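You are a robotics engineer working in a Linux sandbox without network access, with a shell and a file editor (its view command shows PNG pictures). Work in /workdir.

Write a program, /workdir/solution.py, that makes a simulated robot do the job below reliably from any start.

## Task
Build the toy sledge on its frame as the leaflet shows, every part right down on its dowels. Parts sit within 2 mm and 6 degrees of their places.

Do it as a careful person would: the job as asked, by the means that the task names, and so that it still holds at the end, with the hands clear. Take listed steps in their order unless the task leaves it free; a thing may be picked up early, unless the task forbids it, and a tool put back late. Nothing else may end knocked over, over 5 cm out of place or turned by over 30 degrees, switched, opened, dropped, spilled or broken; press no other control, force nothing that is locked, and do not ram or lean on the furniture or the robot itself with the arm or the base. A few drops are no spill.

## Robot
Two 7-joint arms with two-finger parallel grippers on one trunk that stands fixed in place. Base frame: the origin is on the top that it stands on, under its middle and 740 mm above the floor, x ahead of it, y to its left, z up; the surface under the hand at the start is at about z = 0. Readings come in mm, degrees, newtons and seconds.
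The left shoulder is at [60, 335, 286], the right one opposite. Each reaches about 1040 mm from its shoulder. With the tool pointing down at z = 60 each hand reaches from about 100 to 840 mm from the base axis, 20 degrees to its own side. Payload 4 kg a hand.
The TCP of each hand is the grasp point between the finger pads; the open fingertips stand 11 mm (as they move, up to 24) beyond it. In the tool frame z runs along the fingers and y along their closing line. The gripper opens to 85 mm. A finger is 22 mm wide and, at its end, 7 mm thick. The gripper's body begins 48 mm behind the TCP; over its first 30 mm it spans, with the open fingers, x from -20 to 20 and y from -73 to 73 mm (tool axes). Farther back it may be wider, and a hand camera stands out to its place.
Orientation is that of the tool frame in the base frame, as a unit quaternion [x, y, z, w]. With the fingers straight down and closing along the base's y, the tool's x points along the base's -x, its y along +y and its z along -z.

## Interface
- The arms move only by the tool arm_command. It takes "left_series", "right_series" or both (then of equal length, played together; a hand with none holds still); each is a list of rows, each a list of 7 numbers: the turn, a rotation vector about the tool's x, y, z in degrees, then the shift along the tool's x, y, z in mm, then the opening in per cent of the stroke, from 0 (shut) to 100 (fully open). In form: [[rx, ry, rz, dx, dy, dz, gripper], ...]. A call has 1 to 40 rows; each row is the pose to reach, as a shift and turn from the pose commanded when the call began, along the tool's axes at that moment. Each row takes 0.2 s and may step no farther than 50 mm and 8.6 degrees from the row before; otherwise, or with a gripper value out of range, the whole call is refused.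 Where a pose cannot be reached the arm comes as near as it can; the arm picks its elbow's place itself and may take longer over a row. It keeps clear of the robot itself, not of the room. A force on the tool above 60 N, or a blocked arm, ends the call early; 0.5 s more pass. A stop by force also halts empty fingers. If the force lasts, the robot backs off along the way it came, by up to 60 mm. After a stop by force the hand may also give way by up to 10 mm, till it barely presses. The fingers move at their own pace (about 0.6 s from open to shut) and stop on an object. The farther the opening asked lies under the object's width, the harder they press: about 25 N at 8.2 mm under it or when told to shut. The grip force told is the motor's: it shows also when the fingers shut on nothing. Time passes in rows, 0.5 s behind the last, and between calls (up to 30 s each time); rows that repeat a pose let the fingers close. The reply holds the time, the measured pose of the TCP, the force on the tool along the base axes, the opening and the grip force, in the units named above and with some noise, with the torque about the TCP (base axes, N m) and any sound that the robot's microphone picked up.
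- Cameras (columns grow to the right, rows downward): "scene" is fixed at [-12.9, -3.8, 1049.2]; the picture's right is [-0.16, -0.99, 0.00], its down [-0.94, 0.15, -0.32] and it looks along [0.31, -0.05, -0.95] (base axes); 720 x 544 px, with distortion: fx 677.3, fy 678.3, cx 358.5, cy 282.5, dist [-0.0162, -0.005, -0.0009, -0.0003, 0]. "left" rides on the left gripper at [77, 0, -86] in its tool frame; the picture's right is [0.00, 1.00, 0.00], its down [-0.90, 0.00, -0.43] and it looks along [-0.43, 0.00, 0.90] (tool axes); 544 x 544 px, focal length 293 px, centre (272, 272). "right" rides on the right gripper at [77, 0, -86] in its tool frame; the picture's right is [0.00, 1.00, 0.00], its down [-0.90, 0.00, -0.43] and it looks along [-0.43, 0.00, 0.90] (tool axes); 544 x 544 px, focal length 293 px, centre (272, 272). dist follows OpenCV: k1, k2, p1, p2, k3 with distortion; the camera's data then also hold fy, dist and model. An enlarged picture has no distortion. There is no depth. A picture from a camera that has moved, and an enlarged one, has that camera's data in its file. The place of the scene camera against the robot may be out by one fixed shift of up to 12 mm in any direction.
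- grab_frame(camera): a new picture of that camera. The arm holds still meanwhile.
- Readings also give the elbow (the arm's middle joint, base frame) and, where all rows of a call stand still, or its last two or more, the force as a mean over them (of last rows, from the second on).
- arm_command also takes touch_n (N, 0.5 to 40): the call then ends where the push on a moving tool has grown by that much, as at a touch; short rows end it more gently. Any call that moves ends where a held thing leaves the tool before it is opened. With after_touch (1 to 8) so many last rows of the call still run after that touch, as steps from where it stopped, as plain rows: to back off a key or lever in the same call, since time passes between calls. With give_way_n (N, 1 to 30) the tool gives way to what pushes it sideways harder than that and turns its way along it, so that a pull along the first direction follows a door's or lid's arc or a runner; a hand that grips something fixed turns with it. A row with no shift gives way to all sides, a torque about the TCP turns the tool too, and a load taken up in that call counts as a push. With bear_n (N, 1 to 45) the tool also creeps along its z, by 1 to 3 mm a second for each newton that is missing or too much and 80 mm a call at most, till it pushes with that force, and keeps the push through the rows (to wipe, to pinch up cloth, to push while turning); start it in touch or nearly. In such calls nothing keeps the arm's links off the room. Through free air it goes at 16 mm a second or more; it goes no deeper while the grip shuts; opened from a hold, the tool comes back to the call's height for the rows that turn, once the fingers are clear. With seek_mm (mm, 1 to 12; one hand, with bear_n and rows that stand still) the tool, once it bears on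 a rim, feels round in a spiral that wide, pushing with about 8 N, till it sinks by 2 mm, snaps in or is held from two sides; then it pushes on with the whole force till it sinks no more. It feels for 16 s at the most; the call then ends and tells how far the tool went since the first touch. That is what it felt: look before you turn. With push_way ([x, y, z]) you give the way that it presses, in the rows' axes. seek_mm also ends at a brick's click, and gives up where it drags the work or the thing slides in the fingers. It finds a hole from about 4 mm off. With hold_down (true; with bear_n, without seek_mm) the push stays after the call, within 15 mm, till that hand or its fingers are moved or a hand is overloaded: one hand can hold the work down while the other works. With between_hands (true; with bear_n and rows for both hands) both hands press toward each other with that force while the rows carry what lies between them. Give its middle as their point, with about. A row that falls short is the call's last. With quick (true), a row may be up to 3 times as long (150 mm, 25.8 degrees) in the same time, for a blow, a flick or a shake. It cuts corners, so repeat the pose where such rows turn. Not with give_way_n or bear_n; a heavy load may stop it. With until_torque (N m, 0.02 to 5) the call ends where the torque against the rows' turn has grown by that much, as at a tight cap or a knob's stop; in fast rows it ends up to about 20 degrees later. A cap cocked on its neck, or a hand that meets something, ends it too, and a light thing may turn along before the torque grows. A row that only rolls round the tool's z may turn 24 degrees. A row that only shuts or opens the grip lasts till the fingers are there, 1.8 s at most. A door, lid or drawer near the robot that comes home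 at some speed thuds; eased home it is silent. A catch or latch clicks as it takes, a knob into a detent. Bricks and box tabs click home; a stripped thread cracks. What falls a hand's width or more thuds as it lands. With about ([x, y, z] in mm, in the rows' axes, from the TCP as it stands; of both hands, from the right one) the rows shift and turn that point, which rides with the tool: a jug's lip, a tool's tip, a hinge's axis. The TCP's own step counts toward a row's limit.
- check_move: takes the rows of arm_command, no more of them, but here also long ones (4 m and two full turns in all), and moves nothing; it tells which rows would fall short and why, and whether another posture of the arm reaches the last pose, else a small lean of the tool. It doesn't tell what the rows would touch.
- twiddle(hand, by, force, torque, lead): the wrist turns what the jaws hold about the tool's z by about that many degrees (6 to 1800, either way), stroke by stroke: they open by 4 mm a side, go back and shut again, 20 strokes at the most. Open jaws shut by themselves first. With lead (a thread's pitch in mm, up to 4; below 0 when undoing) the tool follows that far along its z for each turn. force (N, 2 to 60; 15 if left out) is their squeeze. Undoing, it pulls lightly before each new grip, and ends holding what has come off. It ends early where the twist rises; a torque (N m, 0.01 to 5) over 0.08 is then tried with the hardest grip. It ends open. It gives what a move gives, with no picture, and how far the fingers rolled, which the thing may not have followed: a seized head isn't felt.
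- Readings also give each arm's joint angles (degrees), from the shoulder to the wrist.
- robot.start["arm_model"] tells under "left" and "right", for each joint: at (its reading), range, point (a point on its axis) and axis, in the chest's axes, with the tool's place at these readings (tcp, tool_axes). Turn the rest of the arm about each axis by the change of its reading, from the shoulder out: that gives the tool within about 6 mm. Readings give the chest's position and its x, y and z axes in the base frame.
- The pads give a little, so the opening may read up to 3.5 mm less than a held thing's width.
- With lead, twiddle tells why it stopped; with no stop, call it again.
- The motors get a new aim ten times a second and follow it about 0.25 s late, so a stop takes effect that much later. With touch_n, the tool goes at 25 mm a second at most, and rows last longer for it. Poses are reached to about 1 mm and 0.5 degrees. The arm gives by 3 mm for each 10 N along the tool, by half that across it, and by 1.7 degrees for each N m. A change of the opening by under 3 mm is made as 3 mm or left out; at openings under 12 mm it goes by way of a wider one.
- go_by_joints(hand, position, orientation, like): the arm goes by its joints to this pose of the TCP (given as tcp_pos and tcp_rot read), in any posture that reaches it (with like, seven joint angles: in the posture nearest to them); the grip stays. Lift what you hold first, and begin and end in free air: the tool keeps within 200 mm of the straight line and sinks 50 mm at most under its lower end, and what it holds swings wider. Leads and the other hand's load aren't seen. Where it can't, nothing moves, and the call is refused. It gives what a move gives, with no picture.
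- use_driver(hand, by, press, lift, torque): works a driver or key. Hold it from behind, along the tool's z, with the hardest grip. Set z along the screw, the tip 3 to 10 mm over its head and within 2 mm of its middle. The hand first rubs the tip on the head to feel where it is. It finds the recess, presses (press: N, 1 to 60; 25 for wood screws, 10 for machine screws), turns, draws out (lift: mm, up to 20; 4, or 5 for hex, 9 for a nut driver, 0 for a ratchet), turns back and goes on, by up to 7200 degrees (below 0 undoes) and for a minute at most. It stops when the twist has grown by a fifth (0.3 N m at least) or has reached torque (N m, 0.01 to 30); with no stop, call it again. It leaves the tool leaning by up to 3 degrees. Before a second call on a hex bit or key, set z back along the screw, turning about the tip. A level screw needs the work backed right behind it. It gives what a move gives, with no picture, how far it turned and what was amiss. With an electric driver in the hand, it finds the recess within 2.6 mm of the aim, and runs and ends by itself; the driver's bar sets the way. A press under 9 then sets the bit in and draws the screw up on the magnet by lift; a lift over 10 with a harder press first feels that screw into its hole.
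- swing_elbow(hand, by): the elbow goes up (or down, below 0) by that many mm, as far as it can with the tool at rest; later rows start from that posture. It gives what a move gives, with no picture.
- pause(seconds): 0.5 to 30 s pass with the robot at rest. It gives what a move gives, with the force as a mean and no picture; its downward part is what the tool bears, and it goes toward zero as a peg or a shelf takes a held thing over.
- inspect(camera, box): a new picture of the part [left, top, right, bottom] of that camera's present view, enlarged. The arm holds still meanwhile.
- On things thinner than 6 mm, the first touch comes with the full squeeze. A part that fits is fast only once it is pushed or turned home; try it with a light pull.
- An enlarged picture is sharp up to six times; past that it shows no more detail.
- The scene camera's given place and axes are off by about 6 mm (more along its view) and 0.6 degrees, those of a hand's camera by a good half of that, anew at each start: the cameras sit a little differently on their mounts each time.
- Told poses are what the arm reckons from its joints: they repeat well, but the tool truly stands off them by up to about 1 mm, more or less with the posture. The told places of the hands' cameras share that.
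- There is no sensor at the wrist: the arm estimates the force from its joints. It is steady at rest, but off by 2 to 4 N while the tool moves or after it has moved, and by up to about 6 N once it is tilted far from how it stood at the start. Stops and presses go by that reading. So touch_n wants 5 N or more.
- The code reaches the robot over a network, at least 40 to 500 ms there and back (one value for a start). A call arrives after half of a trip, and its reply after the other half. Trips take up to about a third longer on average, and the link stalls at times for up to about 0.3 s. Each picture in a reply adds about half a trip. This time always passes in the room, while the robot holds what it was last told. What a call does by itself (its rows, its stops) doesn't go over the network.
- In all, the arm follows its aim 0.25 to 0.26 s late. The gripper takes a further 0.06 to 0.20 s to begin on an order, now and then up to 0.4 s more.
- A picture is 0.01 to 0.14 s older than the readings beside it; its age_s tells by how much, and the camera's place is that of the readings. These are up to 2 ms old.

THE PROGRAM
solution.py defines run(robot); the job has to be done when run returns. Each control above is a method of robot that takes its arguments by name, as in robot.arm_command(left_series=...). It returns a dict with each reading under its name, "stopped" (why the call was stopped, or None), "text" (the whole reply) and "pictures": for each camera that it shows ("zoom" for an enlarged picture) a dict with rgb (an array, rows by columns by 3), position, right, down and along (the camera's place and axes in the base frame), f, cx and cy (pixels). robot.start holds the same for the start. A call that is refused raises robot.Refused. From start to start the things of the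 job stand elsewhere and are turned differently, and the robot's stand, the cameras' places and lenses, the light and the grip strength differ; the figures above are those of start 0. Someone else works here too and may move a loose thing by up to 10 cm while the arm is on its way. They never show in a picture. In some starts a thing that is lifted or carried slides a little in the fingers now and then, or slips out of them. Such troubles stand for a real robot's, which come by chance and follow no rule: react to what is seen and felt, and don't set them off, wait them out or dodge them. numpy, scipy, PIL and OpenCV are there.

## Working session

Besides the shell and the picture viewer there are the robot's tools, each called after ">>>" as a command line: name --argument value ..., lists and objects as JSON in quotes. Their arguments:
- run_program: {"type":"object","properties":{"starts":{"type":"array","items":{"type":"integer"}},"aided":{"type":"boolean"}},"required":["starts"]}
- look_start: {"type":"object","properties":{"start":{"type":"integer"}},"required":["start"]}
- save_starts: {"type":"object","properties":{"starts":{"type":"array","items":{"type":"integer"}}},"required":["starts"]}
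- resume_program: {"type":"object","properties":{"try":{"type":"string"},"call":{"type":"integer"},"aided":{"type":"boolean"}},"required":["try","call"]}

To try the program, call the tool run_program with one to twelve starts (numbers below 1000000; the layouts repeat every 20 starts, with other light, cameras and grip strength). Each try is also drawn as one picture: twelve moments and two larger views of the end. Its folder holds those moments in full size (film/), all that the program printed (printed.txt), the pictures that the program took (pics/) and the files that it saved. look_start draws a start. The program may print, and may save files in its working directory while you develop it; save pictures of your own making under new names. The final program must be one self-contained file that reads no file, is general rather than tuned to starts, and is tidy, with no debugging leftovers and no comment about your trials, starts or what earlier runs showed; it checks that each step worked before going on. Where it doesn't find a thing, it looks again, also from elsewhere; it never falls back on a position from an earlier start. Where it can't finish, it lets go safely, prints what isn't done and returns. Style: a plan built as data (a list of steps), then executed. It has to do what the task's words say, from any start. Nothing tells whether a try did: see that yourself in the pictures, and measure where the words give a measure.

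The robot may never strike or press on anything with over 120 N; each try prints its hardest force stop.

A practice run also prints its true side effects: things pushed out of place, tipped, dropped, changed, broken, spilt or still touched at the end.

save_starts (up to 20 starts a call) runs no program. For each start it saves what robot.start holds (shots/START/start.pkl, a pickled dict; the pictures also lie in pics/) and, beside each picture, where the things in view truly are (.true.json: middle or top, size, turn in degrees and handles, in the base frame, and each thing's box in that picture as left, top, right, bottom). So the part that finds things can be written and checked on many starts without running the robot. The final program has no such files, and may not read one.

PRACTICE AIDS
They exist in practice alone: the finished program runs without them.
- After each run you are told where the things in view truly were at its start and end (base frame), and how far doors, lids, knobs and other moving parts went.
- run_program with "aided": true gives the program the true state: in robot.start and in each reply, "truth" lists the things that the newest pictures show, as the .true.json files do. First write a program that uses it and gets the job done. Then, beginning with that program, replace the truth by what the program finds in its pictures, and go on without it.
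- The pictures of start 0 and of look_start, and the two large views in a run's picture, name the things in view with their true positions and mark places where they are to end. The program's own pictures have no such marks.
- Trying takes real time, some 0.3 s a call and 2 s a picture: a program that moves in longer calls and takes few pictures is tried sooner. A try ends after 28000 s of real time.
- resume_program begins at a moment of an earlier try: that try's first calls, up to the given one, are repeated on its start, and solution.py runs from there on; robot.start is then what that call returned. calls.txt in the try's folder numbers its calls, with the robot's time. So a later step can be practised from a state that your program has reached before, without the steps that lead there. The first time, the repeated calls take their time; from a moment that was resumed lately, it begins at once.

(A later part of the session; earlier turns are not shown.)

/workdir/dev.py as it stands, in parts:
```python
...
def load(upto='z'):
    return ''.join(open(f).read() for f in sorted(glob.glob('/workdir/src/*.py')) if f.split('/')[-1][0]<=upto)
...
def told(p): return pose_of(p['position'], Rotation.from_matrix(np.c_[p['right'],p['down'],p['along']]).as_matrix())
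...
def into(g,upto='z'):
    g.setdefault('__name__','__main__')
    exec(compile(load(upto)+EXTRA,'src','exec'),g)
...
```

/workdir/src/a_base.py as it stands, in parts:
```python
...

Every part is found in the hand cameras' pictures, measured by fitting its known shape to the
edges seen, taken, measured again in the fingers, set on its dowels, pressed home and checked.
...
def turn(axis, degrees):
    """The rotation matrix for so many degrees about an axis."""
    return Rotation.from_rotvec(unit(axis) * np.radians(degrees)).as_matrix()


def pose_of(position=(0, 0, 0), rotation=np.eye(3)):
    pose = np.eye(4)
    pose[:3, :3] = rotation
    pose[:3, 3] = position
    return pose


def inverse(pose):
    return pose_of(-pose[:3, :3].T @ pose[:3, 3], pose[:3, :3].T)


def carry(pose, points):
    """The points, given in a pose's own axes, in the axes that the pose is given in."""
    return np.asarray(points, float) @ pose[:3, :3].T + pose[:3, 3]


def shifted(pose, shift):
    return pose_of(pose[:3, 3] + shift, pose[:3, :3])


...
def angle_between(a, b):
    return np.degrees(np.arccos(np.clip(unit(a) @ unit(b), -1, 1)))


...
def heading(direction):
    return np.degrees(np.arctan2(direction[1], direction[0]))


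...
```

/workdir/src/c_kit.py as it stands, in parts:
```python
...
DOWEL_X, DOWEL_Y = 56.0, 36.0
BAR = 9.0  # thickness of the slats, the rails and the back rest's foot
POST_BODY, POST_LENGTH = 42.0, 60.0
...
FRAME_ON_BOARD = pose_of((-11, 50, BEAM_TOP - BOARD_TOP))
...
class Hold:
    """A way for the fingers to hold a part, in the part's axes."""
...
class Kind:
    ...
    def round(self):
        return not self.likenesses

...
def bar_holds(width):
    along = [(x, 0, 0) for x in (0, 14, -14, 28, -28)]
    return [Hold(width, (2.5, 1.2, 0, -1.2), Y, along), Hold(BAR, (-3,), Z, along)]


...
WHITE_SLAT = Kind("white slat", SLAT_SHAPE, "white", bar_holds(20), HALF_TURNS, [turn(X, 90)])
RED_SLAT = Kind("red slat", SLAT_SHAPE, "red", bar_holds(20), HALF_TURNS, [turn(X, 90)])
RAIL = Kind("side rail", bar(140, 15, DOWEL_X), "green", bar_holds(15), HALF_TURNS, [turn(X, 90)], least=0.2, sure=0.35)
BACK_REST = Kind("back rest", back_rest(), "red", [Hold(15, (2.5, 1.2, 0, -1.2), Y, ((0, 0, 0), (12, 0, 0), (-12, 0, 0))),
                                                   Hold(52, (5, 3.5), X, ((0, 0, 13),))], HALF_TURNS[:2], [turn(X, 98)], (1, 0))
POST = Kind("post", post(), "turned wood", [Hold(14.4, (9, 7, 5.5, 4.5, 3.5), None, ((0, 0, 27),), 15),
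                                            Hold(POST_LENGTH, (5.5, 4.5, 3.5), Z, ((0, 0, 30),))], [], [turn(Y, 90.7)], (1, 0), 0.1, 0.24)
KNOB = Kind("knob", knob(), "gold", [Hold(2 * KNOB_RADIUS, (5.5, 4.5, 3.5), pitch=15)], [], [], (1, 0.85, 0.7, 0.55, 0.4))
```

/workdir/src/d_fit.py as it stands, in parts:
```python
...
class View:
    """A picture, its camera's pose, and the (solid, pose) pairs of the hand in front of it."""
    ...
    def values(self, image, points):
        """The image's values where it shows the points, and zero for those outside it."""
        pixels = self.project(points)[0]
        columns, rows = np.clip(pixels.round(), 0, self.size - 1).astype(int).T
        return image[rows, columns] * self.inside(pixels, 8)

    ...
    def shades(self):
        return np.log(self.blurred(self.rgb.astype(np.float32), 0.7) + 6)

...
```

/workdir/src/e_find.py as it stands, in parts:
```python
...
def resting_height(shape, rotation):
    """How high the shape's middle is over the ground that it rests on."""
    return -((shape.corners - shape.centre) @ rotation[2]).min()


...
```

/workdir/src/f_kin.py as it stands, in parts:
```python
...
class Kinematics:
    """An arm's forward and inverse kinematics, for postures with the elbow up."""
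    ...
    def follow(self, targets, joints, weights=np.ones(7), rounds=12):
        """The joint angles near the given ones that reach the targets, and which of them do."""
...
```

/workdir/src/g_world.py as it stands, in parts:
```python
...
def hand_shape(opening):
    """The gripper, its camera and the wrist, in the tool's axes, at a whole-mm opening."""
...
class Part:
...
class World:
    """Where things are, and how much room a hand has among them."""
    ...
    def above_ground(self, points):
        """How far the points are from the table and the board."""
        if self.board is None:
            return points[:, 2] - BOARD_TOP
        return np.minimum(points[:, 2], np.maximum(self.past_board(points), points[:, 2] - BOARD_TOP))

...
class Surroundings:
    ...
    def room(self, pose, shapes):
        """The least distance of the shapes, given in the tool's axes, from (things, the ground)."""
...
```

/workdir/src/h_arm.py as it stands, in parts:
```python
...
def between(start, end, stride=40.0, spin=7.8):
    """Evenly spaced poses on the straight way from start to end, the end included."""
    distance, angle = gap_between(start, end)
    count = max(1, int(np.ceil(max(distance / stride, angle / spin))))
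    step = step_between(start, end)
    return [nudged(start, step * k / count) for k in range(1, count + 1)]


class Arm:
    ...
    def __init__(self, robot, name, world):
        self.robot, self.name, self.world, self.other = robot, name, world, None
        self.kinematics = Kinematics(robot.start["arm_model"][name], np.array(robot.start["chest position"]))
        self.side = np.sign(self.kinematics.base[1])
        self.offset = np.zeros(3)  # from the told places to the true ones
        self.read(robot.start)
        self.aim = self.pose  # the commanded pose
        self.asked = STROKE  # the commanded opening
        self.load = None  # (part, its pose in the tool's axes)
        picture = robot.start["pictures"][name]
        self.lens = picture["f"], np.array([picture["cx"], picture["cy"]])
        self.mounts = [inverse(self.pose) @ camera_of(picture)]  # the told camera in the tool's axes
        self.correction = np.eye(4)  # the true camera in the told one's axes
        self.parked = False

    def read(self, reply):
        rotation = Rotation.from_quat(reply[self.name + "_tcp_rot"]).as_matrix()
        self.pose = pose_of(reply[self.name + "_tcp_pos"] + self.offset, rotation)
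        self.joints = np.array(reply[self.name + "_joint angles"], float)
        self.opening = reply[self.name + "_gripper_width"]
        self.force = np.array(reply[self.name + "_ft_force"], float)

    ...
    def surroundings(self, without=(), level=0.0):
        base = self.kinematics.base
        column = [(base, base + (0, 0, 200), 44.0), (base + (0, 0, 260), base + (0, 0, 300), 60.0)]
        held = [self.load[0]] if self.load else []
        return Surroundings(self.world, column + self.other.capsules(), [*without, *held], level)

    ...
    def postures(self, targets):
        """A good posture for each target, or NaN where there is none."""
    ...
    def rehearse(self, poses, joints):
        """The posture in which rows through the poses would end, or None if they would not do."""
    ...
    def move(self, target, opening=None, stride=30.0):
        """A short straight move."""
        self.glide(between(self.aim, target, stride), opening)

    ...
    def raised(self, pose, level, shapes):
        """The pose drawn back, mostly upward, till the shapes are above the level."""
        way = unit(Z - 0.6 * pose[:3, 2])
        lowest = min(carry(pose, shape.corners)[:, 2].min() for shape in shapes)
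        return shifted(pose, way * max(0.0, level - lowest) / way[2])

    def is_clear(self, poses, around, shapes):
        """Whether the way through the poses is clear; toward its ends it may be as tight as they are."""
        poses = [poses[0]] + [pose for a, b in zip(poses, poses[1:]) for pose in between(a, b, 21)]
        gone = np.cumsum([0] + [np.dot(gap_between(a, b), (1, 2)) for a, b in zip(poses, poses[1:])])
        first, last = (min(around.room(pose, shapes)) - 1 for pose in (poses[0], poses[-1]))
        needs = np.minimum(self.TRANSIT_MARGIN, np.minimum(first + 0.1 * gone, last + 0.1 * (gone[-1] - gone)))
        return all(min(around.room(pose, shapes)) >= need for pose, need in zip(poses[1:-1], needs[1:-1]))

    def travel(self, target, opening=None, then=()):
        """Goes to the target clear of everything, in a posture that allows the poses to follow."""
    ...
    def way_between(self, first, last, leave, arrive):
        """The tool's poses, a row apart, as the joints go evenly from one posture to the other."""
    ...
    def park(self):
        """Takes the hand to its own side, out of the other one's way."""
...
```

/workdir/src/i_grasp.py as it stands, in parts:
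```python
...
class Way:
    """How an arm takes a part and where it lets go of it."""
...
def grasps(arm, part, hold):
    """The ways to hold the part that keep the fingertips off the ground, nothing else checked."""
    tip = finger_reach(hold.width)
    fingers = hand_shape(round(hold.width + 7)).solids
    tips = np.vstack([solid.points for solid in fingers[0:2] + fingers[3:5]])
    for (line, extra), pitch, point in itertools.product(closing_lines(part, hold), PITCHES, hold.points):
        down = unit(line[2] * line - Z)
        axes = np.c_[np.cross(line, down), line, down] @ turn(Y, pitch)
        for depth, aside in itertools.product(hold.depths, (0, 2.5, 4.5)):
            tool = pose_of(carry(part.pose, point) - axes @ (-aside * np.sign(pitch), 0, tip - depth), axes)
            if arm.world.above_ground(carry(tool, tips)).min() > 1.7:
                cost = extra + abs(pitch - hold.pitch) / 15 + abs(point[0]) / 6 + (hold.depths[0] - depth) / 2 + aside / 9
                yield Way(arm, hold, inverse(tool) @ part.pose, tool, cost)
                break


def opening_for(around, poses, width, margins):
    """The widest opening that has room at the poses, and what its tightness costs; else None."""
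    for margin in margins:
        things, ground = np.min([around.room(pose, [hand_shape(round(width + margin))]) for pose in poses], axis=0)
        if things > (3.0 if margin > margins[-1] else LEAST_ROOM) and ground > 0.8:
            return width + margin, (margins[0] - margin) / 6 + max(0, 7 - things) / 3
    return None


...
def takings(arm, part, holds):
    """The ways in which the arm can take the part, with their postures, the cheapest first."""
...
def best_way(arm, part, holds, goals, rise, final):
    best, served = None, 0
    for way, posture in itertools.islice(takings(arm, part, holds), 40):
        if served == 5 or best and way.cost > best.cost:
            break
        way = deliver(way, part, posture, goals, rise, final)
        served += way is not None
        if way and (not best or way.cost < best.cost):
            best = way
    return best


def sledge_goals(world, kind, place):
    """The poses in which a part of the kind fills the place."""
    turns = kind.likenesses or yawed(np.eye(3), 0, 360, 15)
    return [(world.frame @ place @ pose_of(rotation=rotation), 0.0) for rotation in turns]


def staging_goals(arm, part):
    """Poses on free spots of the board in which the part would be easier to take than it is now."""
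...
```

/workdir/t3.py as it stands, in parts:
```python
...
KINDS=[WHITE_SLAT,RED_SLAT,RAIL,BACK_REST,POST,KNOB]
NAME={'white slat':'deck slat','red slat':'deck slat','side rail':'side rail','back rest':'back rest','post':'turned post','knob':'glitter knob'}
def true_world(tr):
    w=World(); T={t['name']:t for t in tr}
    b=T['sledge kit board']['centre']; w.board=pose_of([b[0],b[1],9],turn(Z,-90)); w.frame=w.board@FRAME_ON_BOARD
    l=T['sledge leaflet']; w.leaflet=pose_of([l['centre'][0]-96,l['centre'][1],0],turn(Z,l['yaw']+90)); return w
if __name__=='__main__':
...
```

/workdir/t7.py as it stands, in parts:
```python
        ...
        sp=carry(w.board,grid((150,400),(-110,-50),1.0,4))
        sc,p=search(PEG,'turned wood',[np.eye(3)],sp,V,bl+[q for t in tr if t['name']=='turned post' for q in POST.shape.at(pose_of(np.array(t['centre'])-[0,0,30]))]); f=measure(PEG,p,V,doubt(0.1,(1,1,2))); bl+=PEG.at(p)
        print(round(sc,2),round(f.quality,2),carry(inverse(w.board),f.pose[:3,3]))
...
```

```bash
cd /workdir && cat > truth.py <<'E'
"""dev helper: true worlds for the 20 layouts"""
import json,pickle
def truth_of(s):
    T={}
    for c in('left','right','scene'):
        for t in json.load(open(f'/workdir/shots/{s%20}/pics/000_{c}.true.json'))['things']: T[t['name'],tuple(t.get('centre',()))]=t
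    return list(T.values())
TIPS={2:186,6:-109,7:178,10:188}
def true_world(s):
    tr=truth_of(s); w=World(); T={t['name']:t for t in tr}
    b=T['sledge kit board']['centre']; w.board=pose_of([b[0],b[1],9],turn(Z,-90)); w.frame=w.board@FRAME_ON_BOARD
    l=T['sledge leaflet']; w.leaflet=pose_of([l['centre'][0]-96,l['centre'][1],0],turn(Z,l['yaw']+90))
    st=pickle.load(open(f'/workdir/shots/{s%20}/start.pkl','rb')); p=st['pictures']['scene']; v=View(p,told(p))
    slats=[t for t in tr if t['name']=='deck slat']
    white=max(slats,key=lambda t: max(v.values(v.shades[...,2],np.array([t['centre']])+np.outer(np.arange(-12,13,3),turn(Z,t['yaw'])@Y)).max(),0))
    K={'deck slat':RED_SLAT,'side rail':RAIL,'back rest':BACK_REST,'turned post':POST,'glitter knob':KNOB}
    for t in tr:
        if t['name'] not in K: continue
        k=WHITE_SLAT if t is white else K[t['name']]; c=np.array(t['centre'],float); R=turn(Z,t['yaw'])
        if k is POST and t['tilt']>45: R=turn(Z,TIPS[s%20])@turn(Y,90.7); c[2]=7.3
        elif t['tilt']>3:
            opts=[R@turn(ax,sg*t['tilt']) for ax in (X,Y) for sg in(1,-1)]
            R=max(opts,key=lambda r: w.above_ground(carry(pose_of(c-r@k.shape.centre,r),k.shape.cloud)).min())
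        elif k is not POST or 1: c[2]=(9 if c[2]-k.shape.centre[2]+k.shape.corners[:,2].min()>4.5 else 0)+resting_height(k.shape,R)
        w.parts.append(Part(k,pose_of(c-R@k.shape.centre,R)))
    return w,st
class Fake:
    class Refused(Exception): pass
    def __init__(self,st):
        self.start=st; self.state={k:v for k,v in st.items() if k.startswith(('left_','right_'))}; self.rows=0; self.gbj=0
        self.kin={n:Kinematics(st['arm_model'][n],np.array(st['chest position'])) for n in('left','right')}
    def put(self,n,pose,j):
        self.state.update({n+'_tcp_pos':pose[:3,3].copy(),n+'_tcp_rot':Rotation.from_matrix(pose[:3,:3]).as_quat(),n+'_joint angles':j})
    def arm_command(self,**kw):
        for n in('left','right'):
            if n+'_series' in kw:
                P=pose_of(self.state[n+'_tcp_pos'],Rotation.from_quat(self.state[n+'_tcp_rot']).as_matrix()); j=np.array([self.state[n+'_joint angles']],float)
                for r in kw[n+'_series']:
                    T=P@pose_of(r[3:6],Rotation.from_rotvec(r[:3],degrees=True).as_matrix()); j,ok=self.kin[n].follow(T[None],j); self.rows+=1
                self.put(n,T,j[0]); self.state[n+'_gripper_width']=r[6]*.85
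        return dict(self.state,stopped=None)
    def go_by_joints(self,hand,position,orientation,like):
        self.gbj+=1; self.put(hand,pose_of(position,Rotation.from_quat(orientation).as_matrix()),np.array(like)); return dict(self.state,stopped=None)
E
cat > t11.py <<'E'
import dev,sys; dev.into(globals()); exec(open('truth.py').read())
def place(x,y,z,yaw=0): return pose_of((x,y,z),turn(Z,yaw))
STEPS=[(WHITE_SLAT,place(0,0,4.5),9),(RED_SLAT,place(0,36,4.5),20),(RED_SLAT,place(0,-36,4.5),20)]+[(POST,place(x,y,9),11) for x,y in((-56,36),(-56,-36),(56,36),(56,-36))]+[(RAIL,place(0,y,55.5),18) for y in(36,-36)]+[(BACK_REST,place(-56,0,64.5,90),9)]+[(KNOB,place(56,y,68.5),9) for y in(36,-36)]
def desc(T):
    lean=angle_between(T[:3,2],-Z); return '%d/%d'%(heading(-T[:3,0]) if lean<80 else heading(-T[:3,2]),lean*np.sign(T[2,0]))
for s in map(int,sys.argv[1:]):
    w,st=true_world(s); r=Fake(st); arms=[Arm(r,n,w) for n in('left','right')]; arms[0].other,arms[1].other=arms[1],arms[0]
    out=[]; t00=time.time()
    for kind,pl,eng in STEPS:
      for tries in range(3):
        t0=time.time(); best=None
        for final in (True,False):
            for rank in (0,1):
                for part in [p for p in w.loose if p.kind is kind]:
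                    arm=sorted(arms,key=lambda a:-a.side*part.pose[1,3])[rank]; arm.other.park()
                    way=best_way(arm,part,kind.holds[:1],sledge_goals(w,kind,pl),eng+HOVER,True) if final else best_way(arm,part,kind.holds,staging_goals(arm,part),20,False)
                    if way and (not best or way.cost<best[0].cost): best=way,part
                if best: break
            if best: break
        if not best: out.append(kind.name[:2]+':NONE'); w.parts.remove([p for p in w.loose if p.kind is kind][0]); break
        way,part=best; arm=way.arm; note=''
        try:
            arm.other.park()
            arm.travel(way.ready,way.opening,[way.grasp]); arm.move(way.grasp,way.hold.width); arm.load=(part,way.grip); arm.move(shifted(way.grasp,30*Z))
            T=way.goal@inverse(way.grip); arm.travel(shifted(T,(eng+HOVER)*Z),then=[T]); arm.move(T,way.release); arm.load=None
            part.pose=way.goal
            if way.final: part.place=inverse(w.frame)@way.goal
            arm.move(T@pose_of((0,0,-35)))
        except Setback as e: note='!'+str(e)[-22:]; arm.load=None; part.pose=way.goal; part.place=pl; T=way.goal@inverse(way.grip)
        out.append('%s%s:%s%.0f %s>%s%s'%(kind.name[:2],'' if way.final else '(relay)',arm.name[0],way.cost,desc(way.grasp),desc(T),note))
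        if part.place is not None: break
    print(s,' | '.join(out),'rows',r.rows,'gbj',r.gbj,'%.0fs'%(time.time()-t00),flush=True)
E
(timeout 550 python3 t11.py 0 2 6 7 9 10 > tmp/a.txt 2>&1 &  timeout 550 python3 t11.py 14 16 17 3 19 1 > tmp/b.txt 2>&1; wait); cat tmp/a.txt tmp/b.txt
```

```text
Traceback (most recent call last):
  File "/workdir/t11.py", line 16, in <module>
    way=best_way(arm,part,kind.holds[:1],sledge_goals(w,kind,pl),eng+HOVER,True) if final else best_way(arm,part,kind.holds,staging_goals(arm,part),20,False)
                                                                                               ~~~~~~~~^^^^^^^^^^^^^^^^^^^^^^^^^^^^^^^^^^^^^^^^^^^^^^^^^^^^^^
  File "src", line 1313, in best_way
  File "src", line 1291, in deliver
ValueError: matmul: Input operand 1 has a mismatch in its core dimension 0, with gufunc signature (n?,k),(k,m?)->(n?,m?) (size 4 is different from 0)
Traceback (most recent call last):
  File "/workdir/t11.py", line 16, in <module>
    way=best_way(arm,part,kind.holds[:1],sledge_goals(w,kind,pl),eng+HOVER,True) if final else best_way(arm,part,kind.holds,staging_goals(arm,part),20,False)
                                                                                               ~~~~~~~~^^^^^^^^^^^^^^^^^^^^^^^^^^^^^^^^^^^^^^^^^^^^^^^^^^^^^^
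  File "src", line 1313, in best_way
  File "src", line 1291, in deliver
ValueError: matmul: Input operand 1 has a mismatch in its core dimension 0, with gufunc signature (n?,k),(k,m?)->(n?,m?) (size 4 is different from 0)
```

```bash
cd /workdir && sed -i 's/    best, served = None, 0\n//' src/i_grasp.py && python3 - <<'E'
p='/workdir/src/i_grasp.py'; s=open(p).read()
s=s.replace("itertools.islice(takings(arm, part, holds), 40):","itertools.islice(takings(arm, part, holds), 40 if goals else 0):")
open(p,'w').write(s)
E
cat > t12.py <<'E'
import dev,sys; dev.into(globals()); exec(open('truth.py').read())
w,st=true_world(0); r=Fake(st); arms=[Arm(r,n,w) for n in('left','right')]; arms[0].other,arms[1].other=arms[1],arms[0]
arm=arms[0]; arm.other.park()
part=[p for p in w.parts if p.kind is WHITE_SLAT][0]; print(part.pose)
G=list(grasps(arm,part,part.kind.holds[0])); print(len(G))
t0=time.time();T=list(itertools.islice(takings(arm,part,part.kind.holds[:1]),5)); print(len(T),time.time()-t0)
around=arm.surroundings()
for way in G[:3]: print(way.grasp[:3,3], around.room(way.grasp,[hand_shape(38)]))
for way,j in T:
    for g,_ in sledge_goals(w,WHITE_SLAT,pose_of((0,0,4.5)))[:2]:
        tool=g@inverse(way.grip); print(tool[:3,3],arm.postures([tool]),arm.surroundings([part]).room(tool,[hand_shape(27)]))
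E
python3 t12.py
```

```text
[[  0.    1.    0.  337. ]
 [ -1.    0.    0.  236. ]
 [  0.    0.    1.   13.5]
 [  0.    0.    0.    1. ]]
80
5 0.44402551651000977
[337.   236.    35.31] (np.float64(9.0), np.float64(3.4767913169051354))
[337.   222.    35.31] (np.float64(9.0), np.float64(3.4767913169051354))
[337.   250.    35.31] (np.float64(9.0), np.float64(3.4767913169051354))
[414.   -23.    83.31] [[44.77 40.07  0.   93.13  0.01 46.81 45.22]] (40.0, np.float64(50.398805828427065))
[414.   -23.    83.31] [[  44.78   40.07    0.     93.12    0.01   46.82 -134.78]] (40.0, np.float64(50.398805828427065))
[414.   -24.3   83.73] [[50.69 47.27  0.   79.62 10.41 65.19 33.93]] (np.float64(37.39155937656756), np.float64(49.95276419342461))
[414.   -21.7   83.73] [[  37.34   36.03    0.    104.76  -22.82   32.04 -108.67]] (np.float64(37.07315092263485), np.float64(49.95276419342461))
[414.   -23.    83.31] [[  44.78   40.07    0.     93.12    0.01   46.82 -134.78]] (40.0, np.float64(50.398805828427065))
[414.   -23.    83.31] [[44.77 40.07  0.   93.13  0.01 46.81 45.22]] (40.0, np.float64(50.398805828427065))
[414.   -21.7   83.73] [[ 37.34  36.03   0.   104.77 -22.82  32.03  71.34]] (np.float64(37.07315092263484), np.float64(50.16650550834847))
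[414.   -24.3   83.73] [[  50.7    47.28    0.     79.61   10.41   65.19 -146.08]] (np.float64(37.39155937656756), np.float64(50.16650550834847))
[414.   -37.    83.31] [[45.89 41.07  0.   90.94  0.01 48.   44.11]] (np.float64(22.145009513900153), np.float64(50.398805828427065))
[414.    -9.    83.31] [[  43.62   39.1     0.     95.22    0.01   45.68 -133.62]] (np.float64(22.145009513900145), np.float64(50.398805828427065))
```

```bash
cd /workdir && (timeout 550 python3 t11.py 0 2 6 7 9 10 > tmp/a.txt 2>&1 &  timeout 550 python3 t11.py 14 16 17 3 19 1 > tmp/b.txt 2>&1; wait); cat tmp/a.txt tmp/b.txt
```

```text
0 wh:l2 90/0>90/0 | re(relay):l7 90/-14>120/-14 | re(relay):l6 120/-14>120/-14 | re(relay):l6 120/-14>120/-14 | re(relay):l6 120/-14>120/-14 | re(relay):l6 120/-14>120/-14 | re(relay):l6 120/-14>120/-14 | po:r2 74/14>136/14!arm found no clear way | po:r1 74/14>129/14!arm found no clear way | po:r3 74/29>122/29 | po:r3 14/29>100/29 | si:r1 78/0>90/0 | si:r1 95/0>90/0 | ba:l1 126/0>180/0!arm found no clear way | kn:r1 105/14>97/14 | kn:r1 60/14>94/14 rows 510 gbj 1 160s
Traceback (most recent call last):
  File "/workdir/t11.py", line 15, in <module>
    arm=sorted(arms,key=lambda a:-a.side*part.pose[1,3])[rank]; arm.other.park()
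                                                                ~~~~~~~~~~~~~~^^
  File "src", line 1195, in park
Setback: the right arm found no place to wait
14 wh:l3 83/0>90/0 | re(relay):l3 90/0>90/0 | re(relay):l3 90/0>90/0 | re(relay):l3 90/0>90/0 | re(relay):l3 90/0>90/0 | re(relay):l3 90/0>90/0 | re(relay):l3 90/0>90/0 | po:r3 0/14>133/14!arm found no clear way | po:r3 0/29>110/29 | po:r4 44/29>106/29!arm found no clear way | po:r7 -75/39>126/39!arm found no clear way | si:r1 92/0>90/0!arm found no clear way | si:r8 87/-29>-90/-29!arm found no clear way | ba:l1 119/0>0/0!arm found no clear way | kn:r1 120/14>90/14 | kn:r1 44/14>96/14 rows 387 gbj 0 167s
Traceback (most recent call last):
  File "/workdir/t11.py", line 20, in <module>
    if not best: out.append(kind.name[:2]+':NONE'); w.parts.remove([p for p in w.loose if p.kind is kind][0]); break
                                                                   ~~~~~~~~~~~~~~~~~~~~~~~~~~~~~~~~~~~~~~^^^
IndexError: list index out of range
```

```bash
cd /workdir && python3 - <<'E'
p='/workdir/src/i_grasp.py'; s=open(p).read()
old=s[s.index("        for depth, aside in itertools.product(hold.depths"):s.index("def opening_for")]
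new='''        for depth in hold.depths:
            for aside in (0, 2.5, 4.5):
                tool = pose_of(carry(part.pose, point) - axes @ (-aside * np.sign(pitch), 0, tip - depth), axes)
                if arm.world.above_ground(carry(tool, tips)).min() > 1.7:
                    cost = extra + abs(pitch - hold.pitch) / 15 + abs(point[0]) / 6 + (hold.depths[0] - depth) / 2 + aside / 9
                    yield Way(arm, hold, inverse(tool) @ part.pose, tool, cost)
                    break


'''
s=s.replace(old,new).replace("40 if goals else 0","100 if goals else 0")
open(p,'w').write(s)
p='/workdir/src/c_kit.py'; s=open(p).read()
s=s.replace("Hold(width, (2.5, 1.2, 0, -1.2), Y, along)","Hold(width, (2.5, 0, -1.2), Y, along)").replace("(2.5, 1.2, 0, -1.2), Y, ((0","(2.5, 0, -1.2), Y, ((0").replace("(9, 7, 5.5, 4.5, 3.5)","(9, 5.5, 3.5)").replace("(5.5, 4.5, 3.5)","(5.5, 3.5)")
open(p,'w').write(s)
E
cat >> truth.py <<'E'
def debug_travel():
    orig=Arm.travel
    def travel(self,target,opening=None,then=()):
        try: return orig(self,target,opening,then)
        except Setback:
            shapes = self.shapes(max(self.opening, opening or 0)); around = self.surroundings()
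            onward = [pose for a, b in zip([target, *then], then) for pose in between(a, b)]
            print('  travel fail',self.name,self.aim[:3,3],'->',target[:3,3],self.joints)
            for level in self.TRANSIT_LEVELS:
                leave, arrive = self.raised(self.aim, level, shapes), self.raised(target, level, shapes)
                up, down = between(self.aim, leave, 30), between(arrive, target, 30)
                first, last = self.rehearse(up, self.joints), self.postures([arrive])[0]
                if first is None or np.isnan(last[0]): print('   ',level,'ik',first,last); continue
                across = self.way_between(first, last, leave, arrive)
                print('   ',level,len(up),len(across),len(down),np.array([min(around.room(p,shapes)) for p in [self.aim]+up+across+down]).round().astype(int),self.is_clear([self.aim] + up + across + down, around, shapes),self.rehearse(across + down + onward, first) is not None,self.rehearse(down + onward, last) is not None)
            raise
    Arm.travel=travel
E
sed -i '1s/$/; debug_travel()/' t11.py
(timeout 250 python3 t11.py 0  > tmp/a.txt 2>&1 &  timeout 250 python3 t11.py 14  > tmp/b.txt 2>&1; wait); cat tmp/a.txt tmp/b.txt | cut -c1-420
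```

```text
  travel fail right [ 294.04 -269.13   80.94] -> [447.12  35.78 124.94] [  15.95   25.06  -15.74  133.33   28.92   37.12 -161.31]
    90.0 2 9 1 [14 17 40 40 40 40 13 21 15 23 20 13  6] False True True
    130.0 4 9 2 [14 15 40 40 40 40 40 40 40 40 40 40 40 40 40  6] False True True
    185.0 5 9 4 [14 19 40 40 40 40 40 40 40 40 40 40 40 40 40 40 40 40  6] False True True
    290.0 9 9 7 [14 19 40 40 40 40 40 40 40 40 40 40 40 40 40 40 40 40 40 40 40 40 40 40 40  6] False True True
  travel fail right [ 294.04 -269.13   80.94] -> [ 309.38 -294.38   84.75] [  15.95   25.06  -15.74  133.33   28.92   37.12 -161.31]
    90.0 2 1 1 [15 20 40 24 13] False True True
    130.0 3 1 3 [15 26 40 40 40 40 18 13] False True True
    185.0 5 1 5 [15 40 40 40 40 40 40 40 40 40 20 13] False True True
    290.0 8 1 8 [15 40 40 40 40 40 40 40 40 40 40 40 40 40 40 40 23 13] False True True
  travel fail left [360.  440.1 250. ] -> [489.   201.    70.46] [ 13.16   5.59  36.96 112.93  -3.78  62.65 -64.59]
    90.0 1 19 2 [40 40 40 40 40 40 40 40 40 40 40 40 40 40 40 40 40 40 40 40 40 19 13] False True True
    130.0 1 19 3 [40 40 40 40 40 40 40 40 40 40 40 40 40 40 40 40 40 40 40 40 40 40 25 13] False True True
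    185.0 1 19 5 [40 40 40 40 40 40 40 40 40 40 40 40 40 40 40 40 40 40 40 40 40 40 40 40 25 13] False True True
    290.0 3 19 9 [40 40 40 40 40 40 40 40 40 40 40 40 40 40 40 40 40 40 40 40 40 40 40 40 40 40 40 40 40 40 24 13] False True True
0 wh:l2 90/0>90/0 | re:l5 96/0>90/0 | re:l9 90/-14>-90/-14 | po:r2 74/14>136/14!arm found no clear way | po:r1 74/14>129/14!arm found no clear way | po:r3 74/29>122/29 | po:r3 14/29>100/29 | si:r1 78/0>90/0 | si:r1 95/0>90/0 | ba:l1 126/0>180/0!arm found no clear way | kn:r1 105/14>97/14 | kn:r1 60/14>94/14 rows 405 gbj 1 48s
  travel fail right [ 359.9 -439.8  250. ] -> [ 251.06 -322.     84.75] [ -19.63    5.53    0.87  111.95   -0.12   62.52 -159.34]
    90.0 ik [ -19.63    5.53    0.87  111.95   -0.12   62.52 -159.34] [nan nan nan nan nan nan nan]
    130.0 ik [ -19.63    5.53    0.87  111.95   -0.12   62.52 -159.34] [nan nan nan nan nan nan nan]
    185.0 ik [ -19.63    5.53    0.87  111.95   -0.12   62.52 -159.34] [nan nan nan nan nan nan nan]
    290.0 ik [ -19.54    2.73    0.91  105.03   -0.05   72.24 -159.43] [nan nan nan nan nan nan nan]
  travel fail right [318.96   6.56 136.71] -> [ 175.84 -265.16   79.71] [  50.87   44.82  -27.65   86.84   36.24   82.   -159.49]
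    90.0 1 10 2 [13 13 -1 20 23 40 40 40 40 40 40 31 15 11] False False True
    130.0 ik [  51.02   43.65  -28.05   85.31   35.51   84.35 -158.46] [nan nan nan nan nan nan nan]
    185.0 ik [  51.81   40.55  -28.99   79.54   33.68   92.15 -155.24] [nan nan nan nan nan nan nan]
    290.0 ik [  54.89   37.55  -29.53   64.1    32.71  108.54 -148.96] [nan nan nan nan nan nan nan]
  travel fail right [318.96   6.56 136.71] -> [  36.4  -435.34   65.66] [  50.87   44.82  -27.65   86.84   36.24   82.   -159.49]
    90.0 1 26 2 [13 13  5 19  1  2 18 40 40 40 40 40 40 40 40 40 40 40 40 40 40 40 34 22 15 11 12 16 22 13] False True True
    130.0 ik [  51.02   43.65  -28.05   85.31   35.51   84.35 -158.46] [nan nan nan nan nan nan nan]
    185.0 ik [  51.81   40.55  -28.99   79.54   33.68   92.15 -155.24] [nan nan nan nan nan nan nan]
    290.0 ik [  54.89   37.55  -29.53   64.1    32.71  108.54 -148.96] [nan nan nan nan nan nan nan]
  travel fail right [318.96   6.56 136.71] -> [ 373.   -324.     70.46] [  50.87   44.82  -27.65   86.84   36.24   82.   -159.49]
    90.0 1 8 2 [14 14 10 15  3 -6  7 40 40 40 40 38] False True True
    130.0 1 8 3 [14 15 13 40 10  8 40 40 40 40 40 40 38] False True True
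    185.0 3 9 5 [14 21 40 40 40 40 40 40 40 40 40 40 40 40 40 40 40 38] False True True
    290.0 7 9 9 [14 23 40 40 40 40 40 40 40 40 40 40 40 40 40 40 40 40 40 40 40 40 40 40 40 38] False True True
  travel fail right [318.96   6.56 136.71] -> [ 278.56 -402.53   66.24] [  50.87   44.82  -27.65   86.84   36.24   82.   -159.49]
    90.0 1 14 2 [14 14 12 10 -3 -8 11 32 40 40 40 40 40 40 40 40 40 23] False True True
    130.0 1 14 3 [14 15 14 14  8 12 30 40 40 40 40 40 40 40 40 40 40 40 23] False True True
    185.0 3 15 5 [14 21 40 40 40 40 40 40 40 40 40 40 40 40 40 40 40 40 40 40 40 40 40 23] False True True
    290.0 7 15 9 [14 23 40 40 40 40 40 40 40 40 40 40 40 40 40 40 40 40 40 40 40 40 40 40 40 40 40 40 40 40 40 23] False True True
  travel fail left [359.9 440.2 250. ] -> [450.   269.    70.46] [-13.16   5.38   7.9  112.17  -0.84  62.52 111.41]
    90.0 1 6 2 [40 40 40 40 40 40 40 40 19 14] False True True
    130.0 1 6 3 [40 40 40 40 40 40 40 40 40 25 14] False True True
    185.0 1 5 5 [40 40 40 40 40 40 40 40 40 40 25 14] False True True
    290.0 3 5 9 [40 40 40 40 40 40 40 40 40 40 40 40 40 40 40 40 24 14] False True True
14 wh:l3 83/0>90/0 | re:l5 90/0>90/0 | re:l7 109/0>90/0 | po:r3 0/14>133/14!arm found no clear way | po:r3 0/29>110/29 | po:r4 44/29>106/29!arm found no clear way | po:r7 -75/39>126/39!arm found no clear way | si:r1 92/0>90/0!arm found no clear way | si:r8 87/-29>-90/-29!arm found no clear way | ba:l1 119/0>0/0!arm found no clear way | kn:r1 120/14>90/14 | kn:r1 44/14>96/14 rows 267 gbj 0 47s
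```

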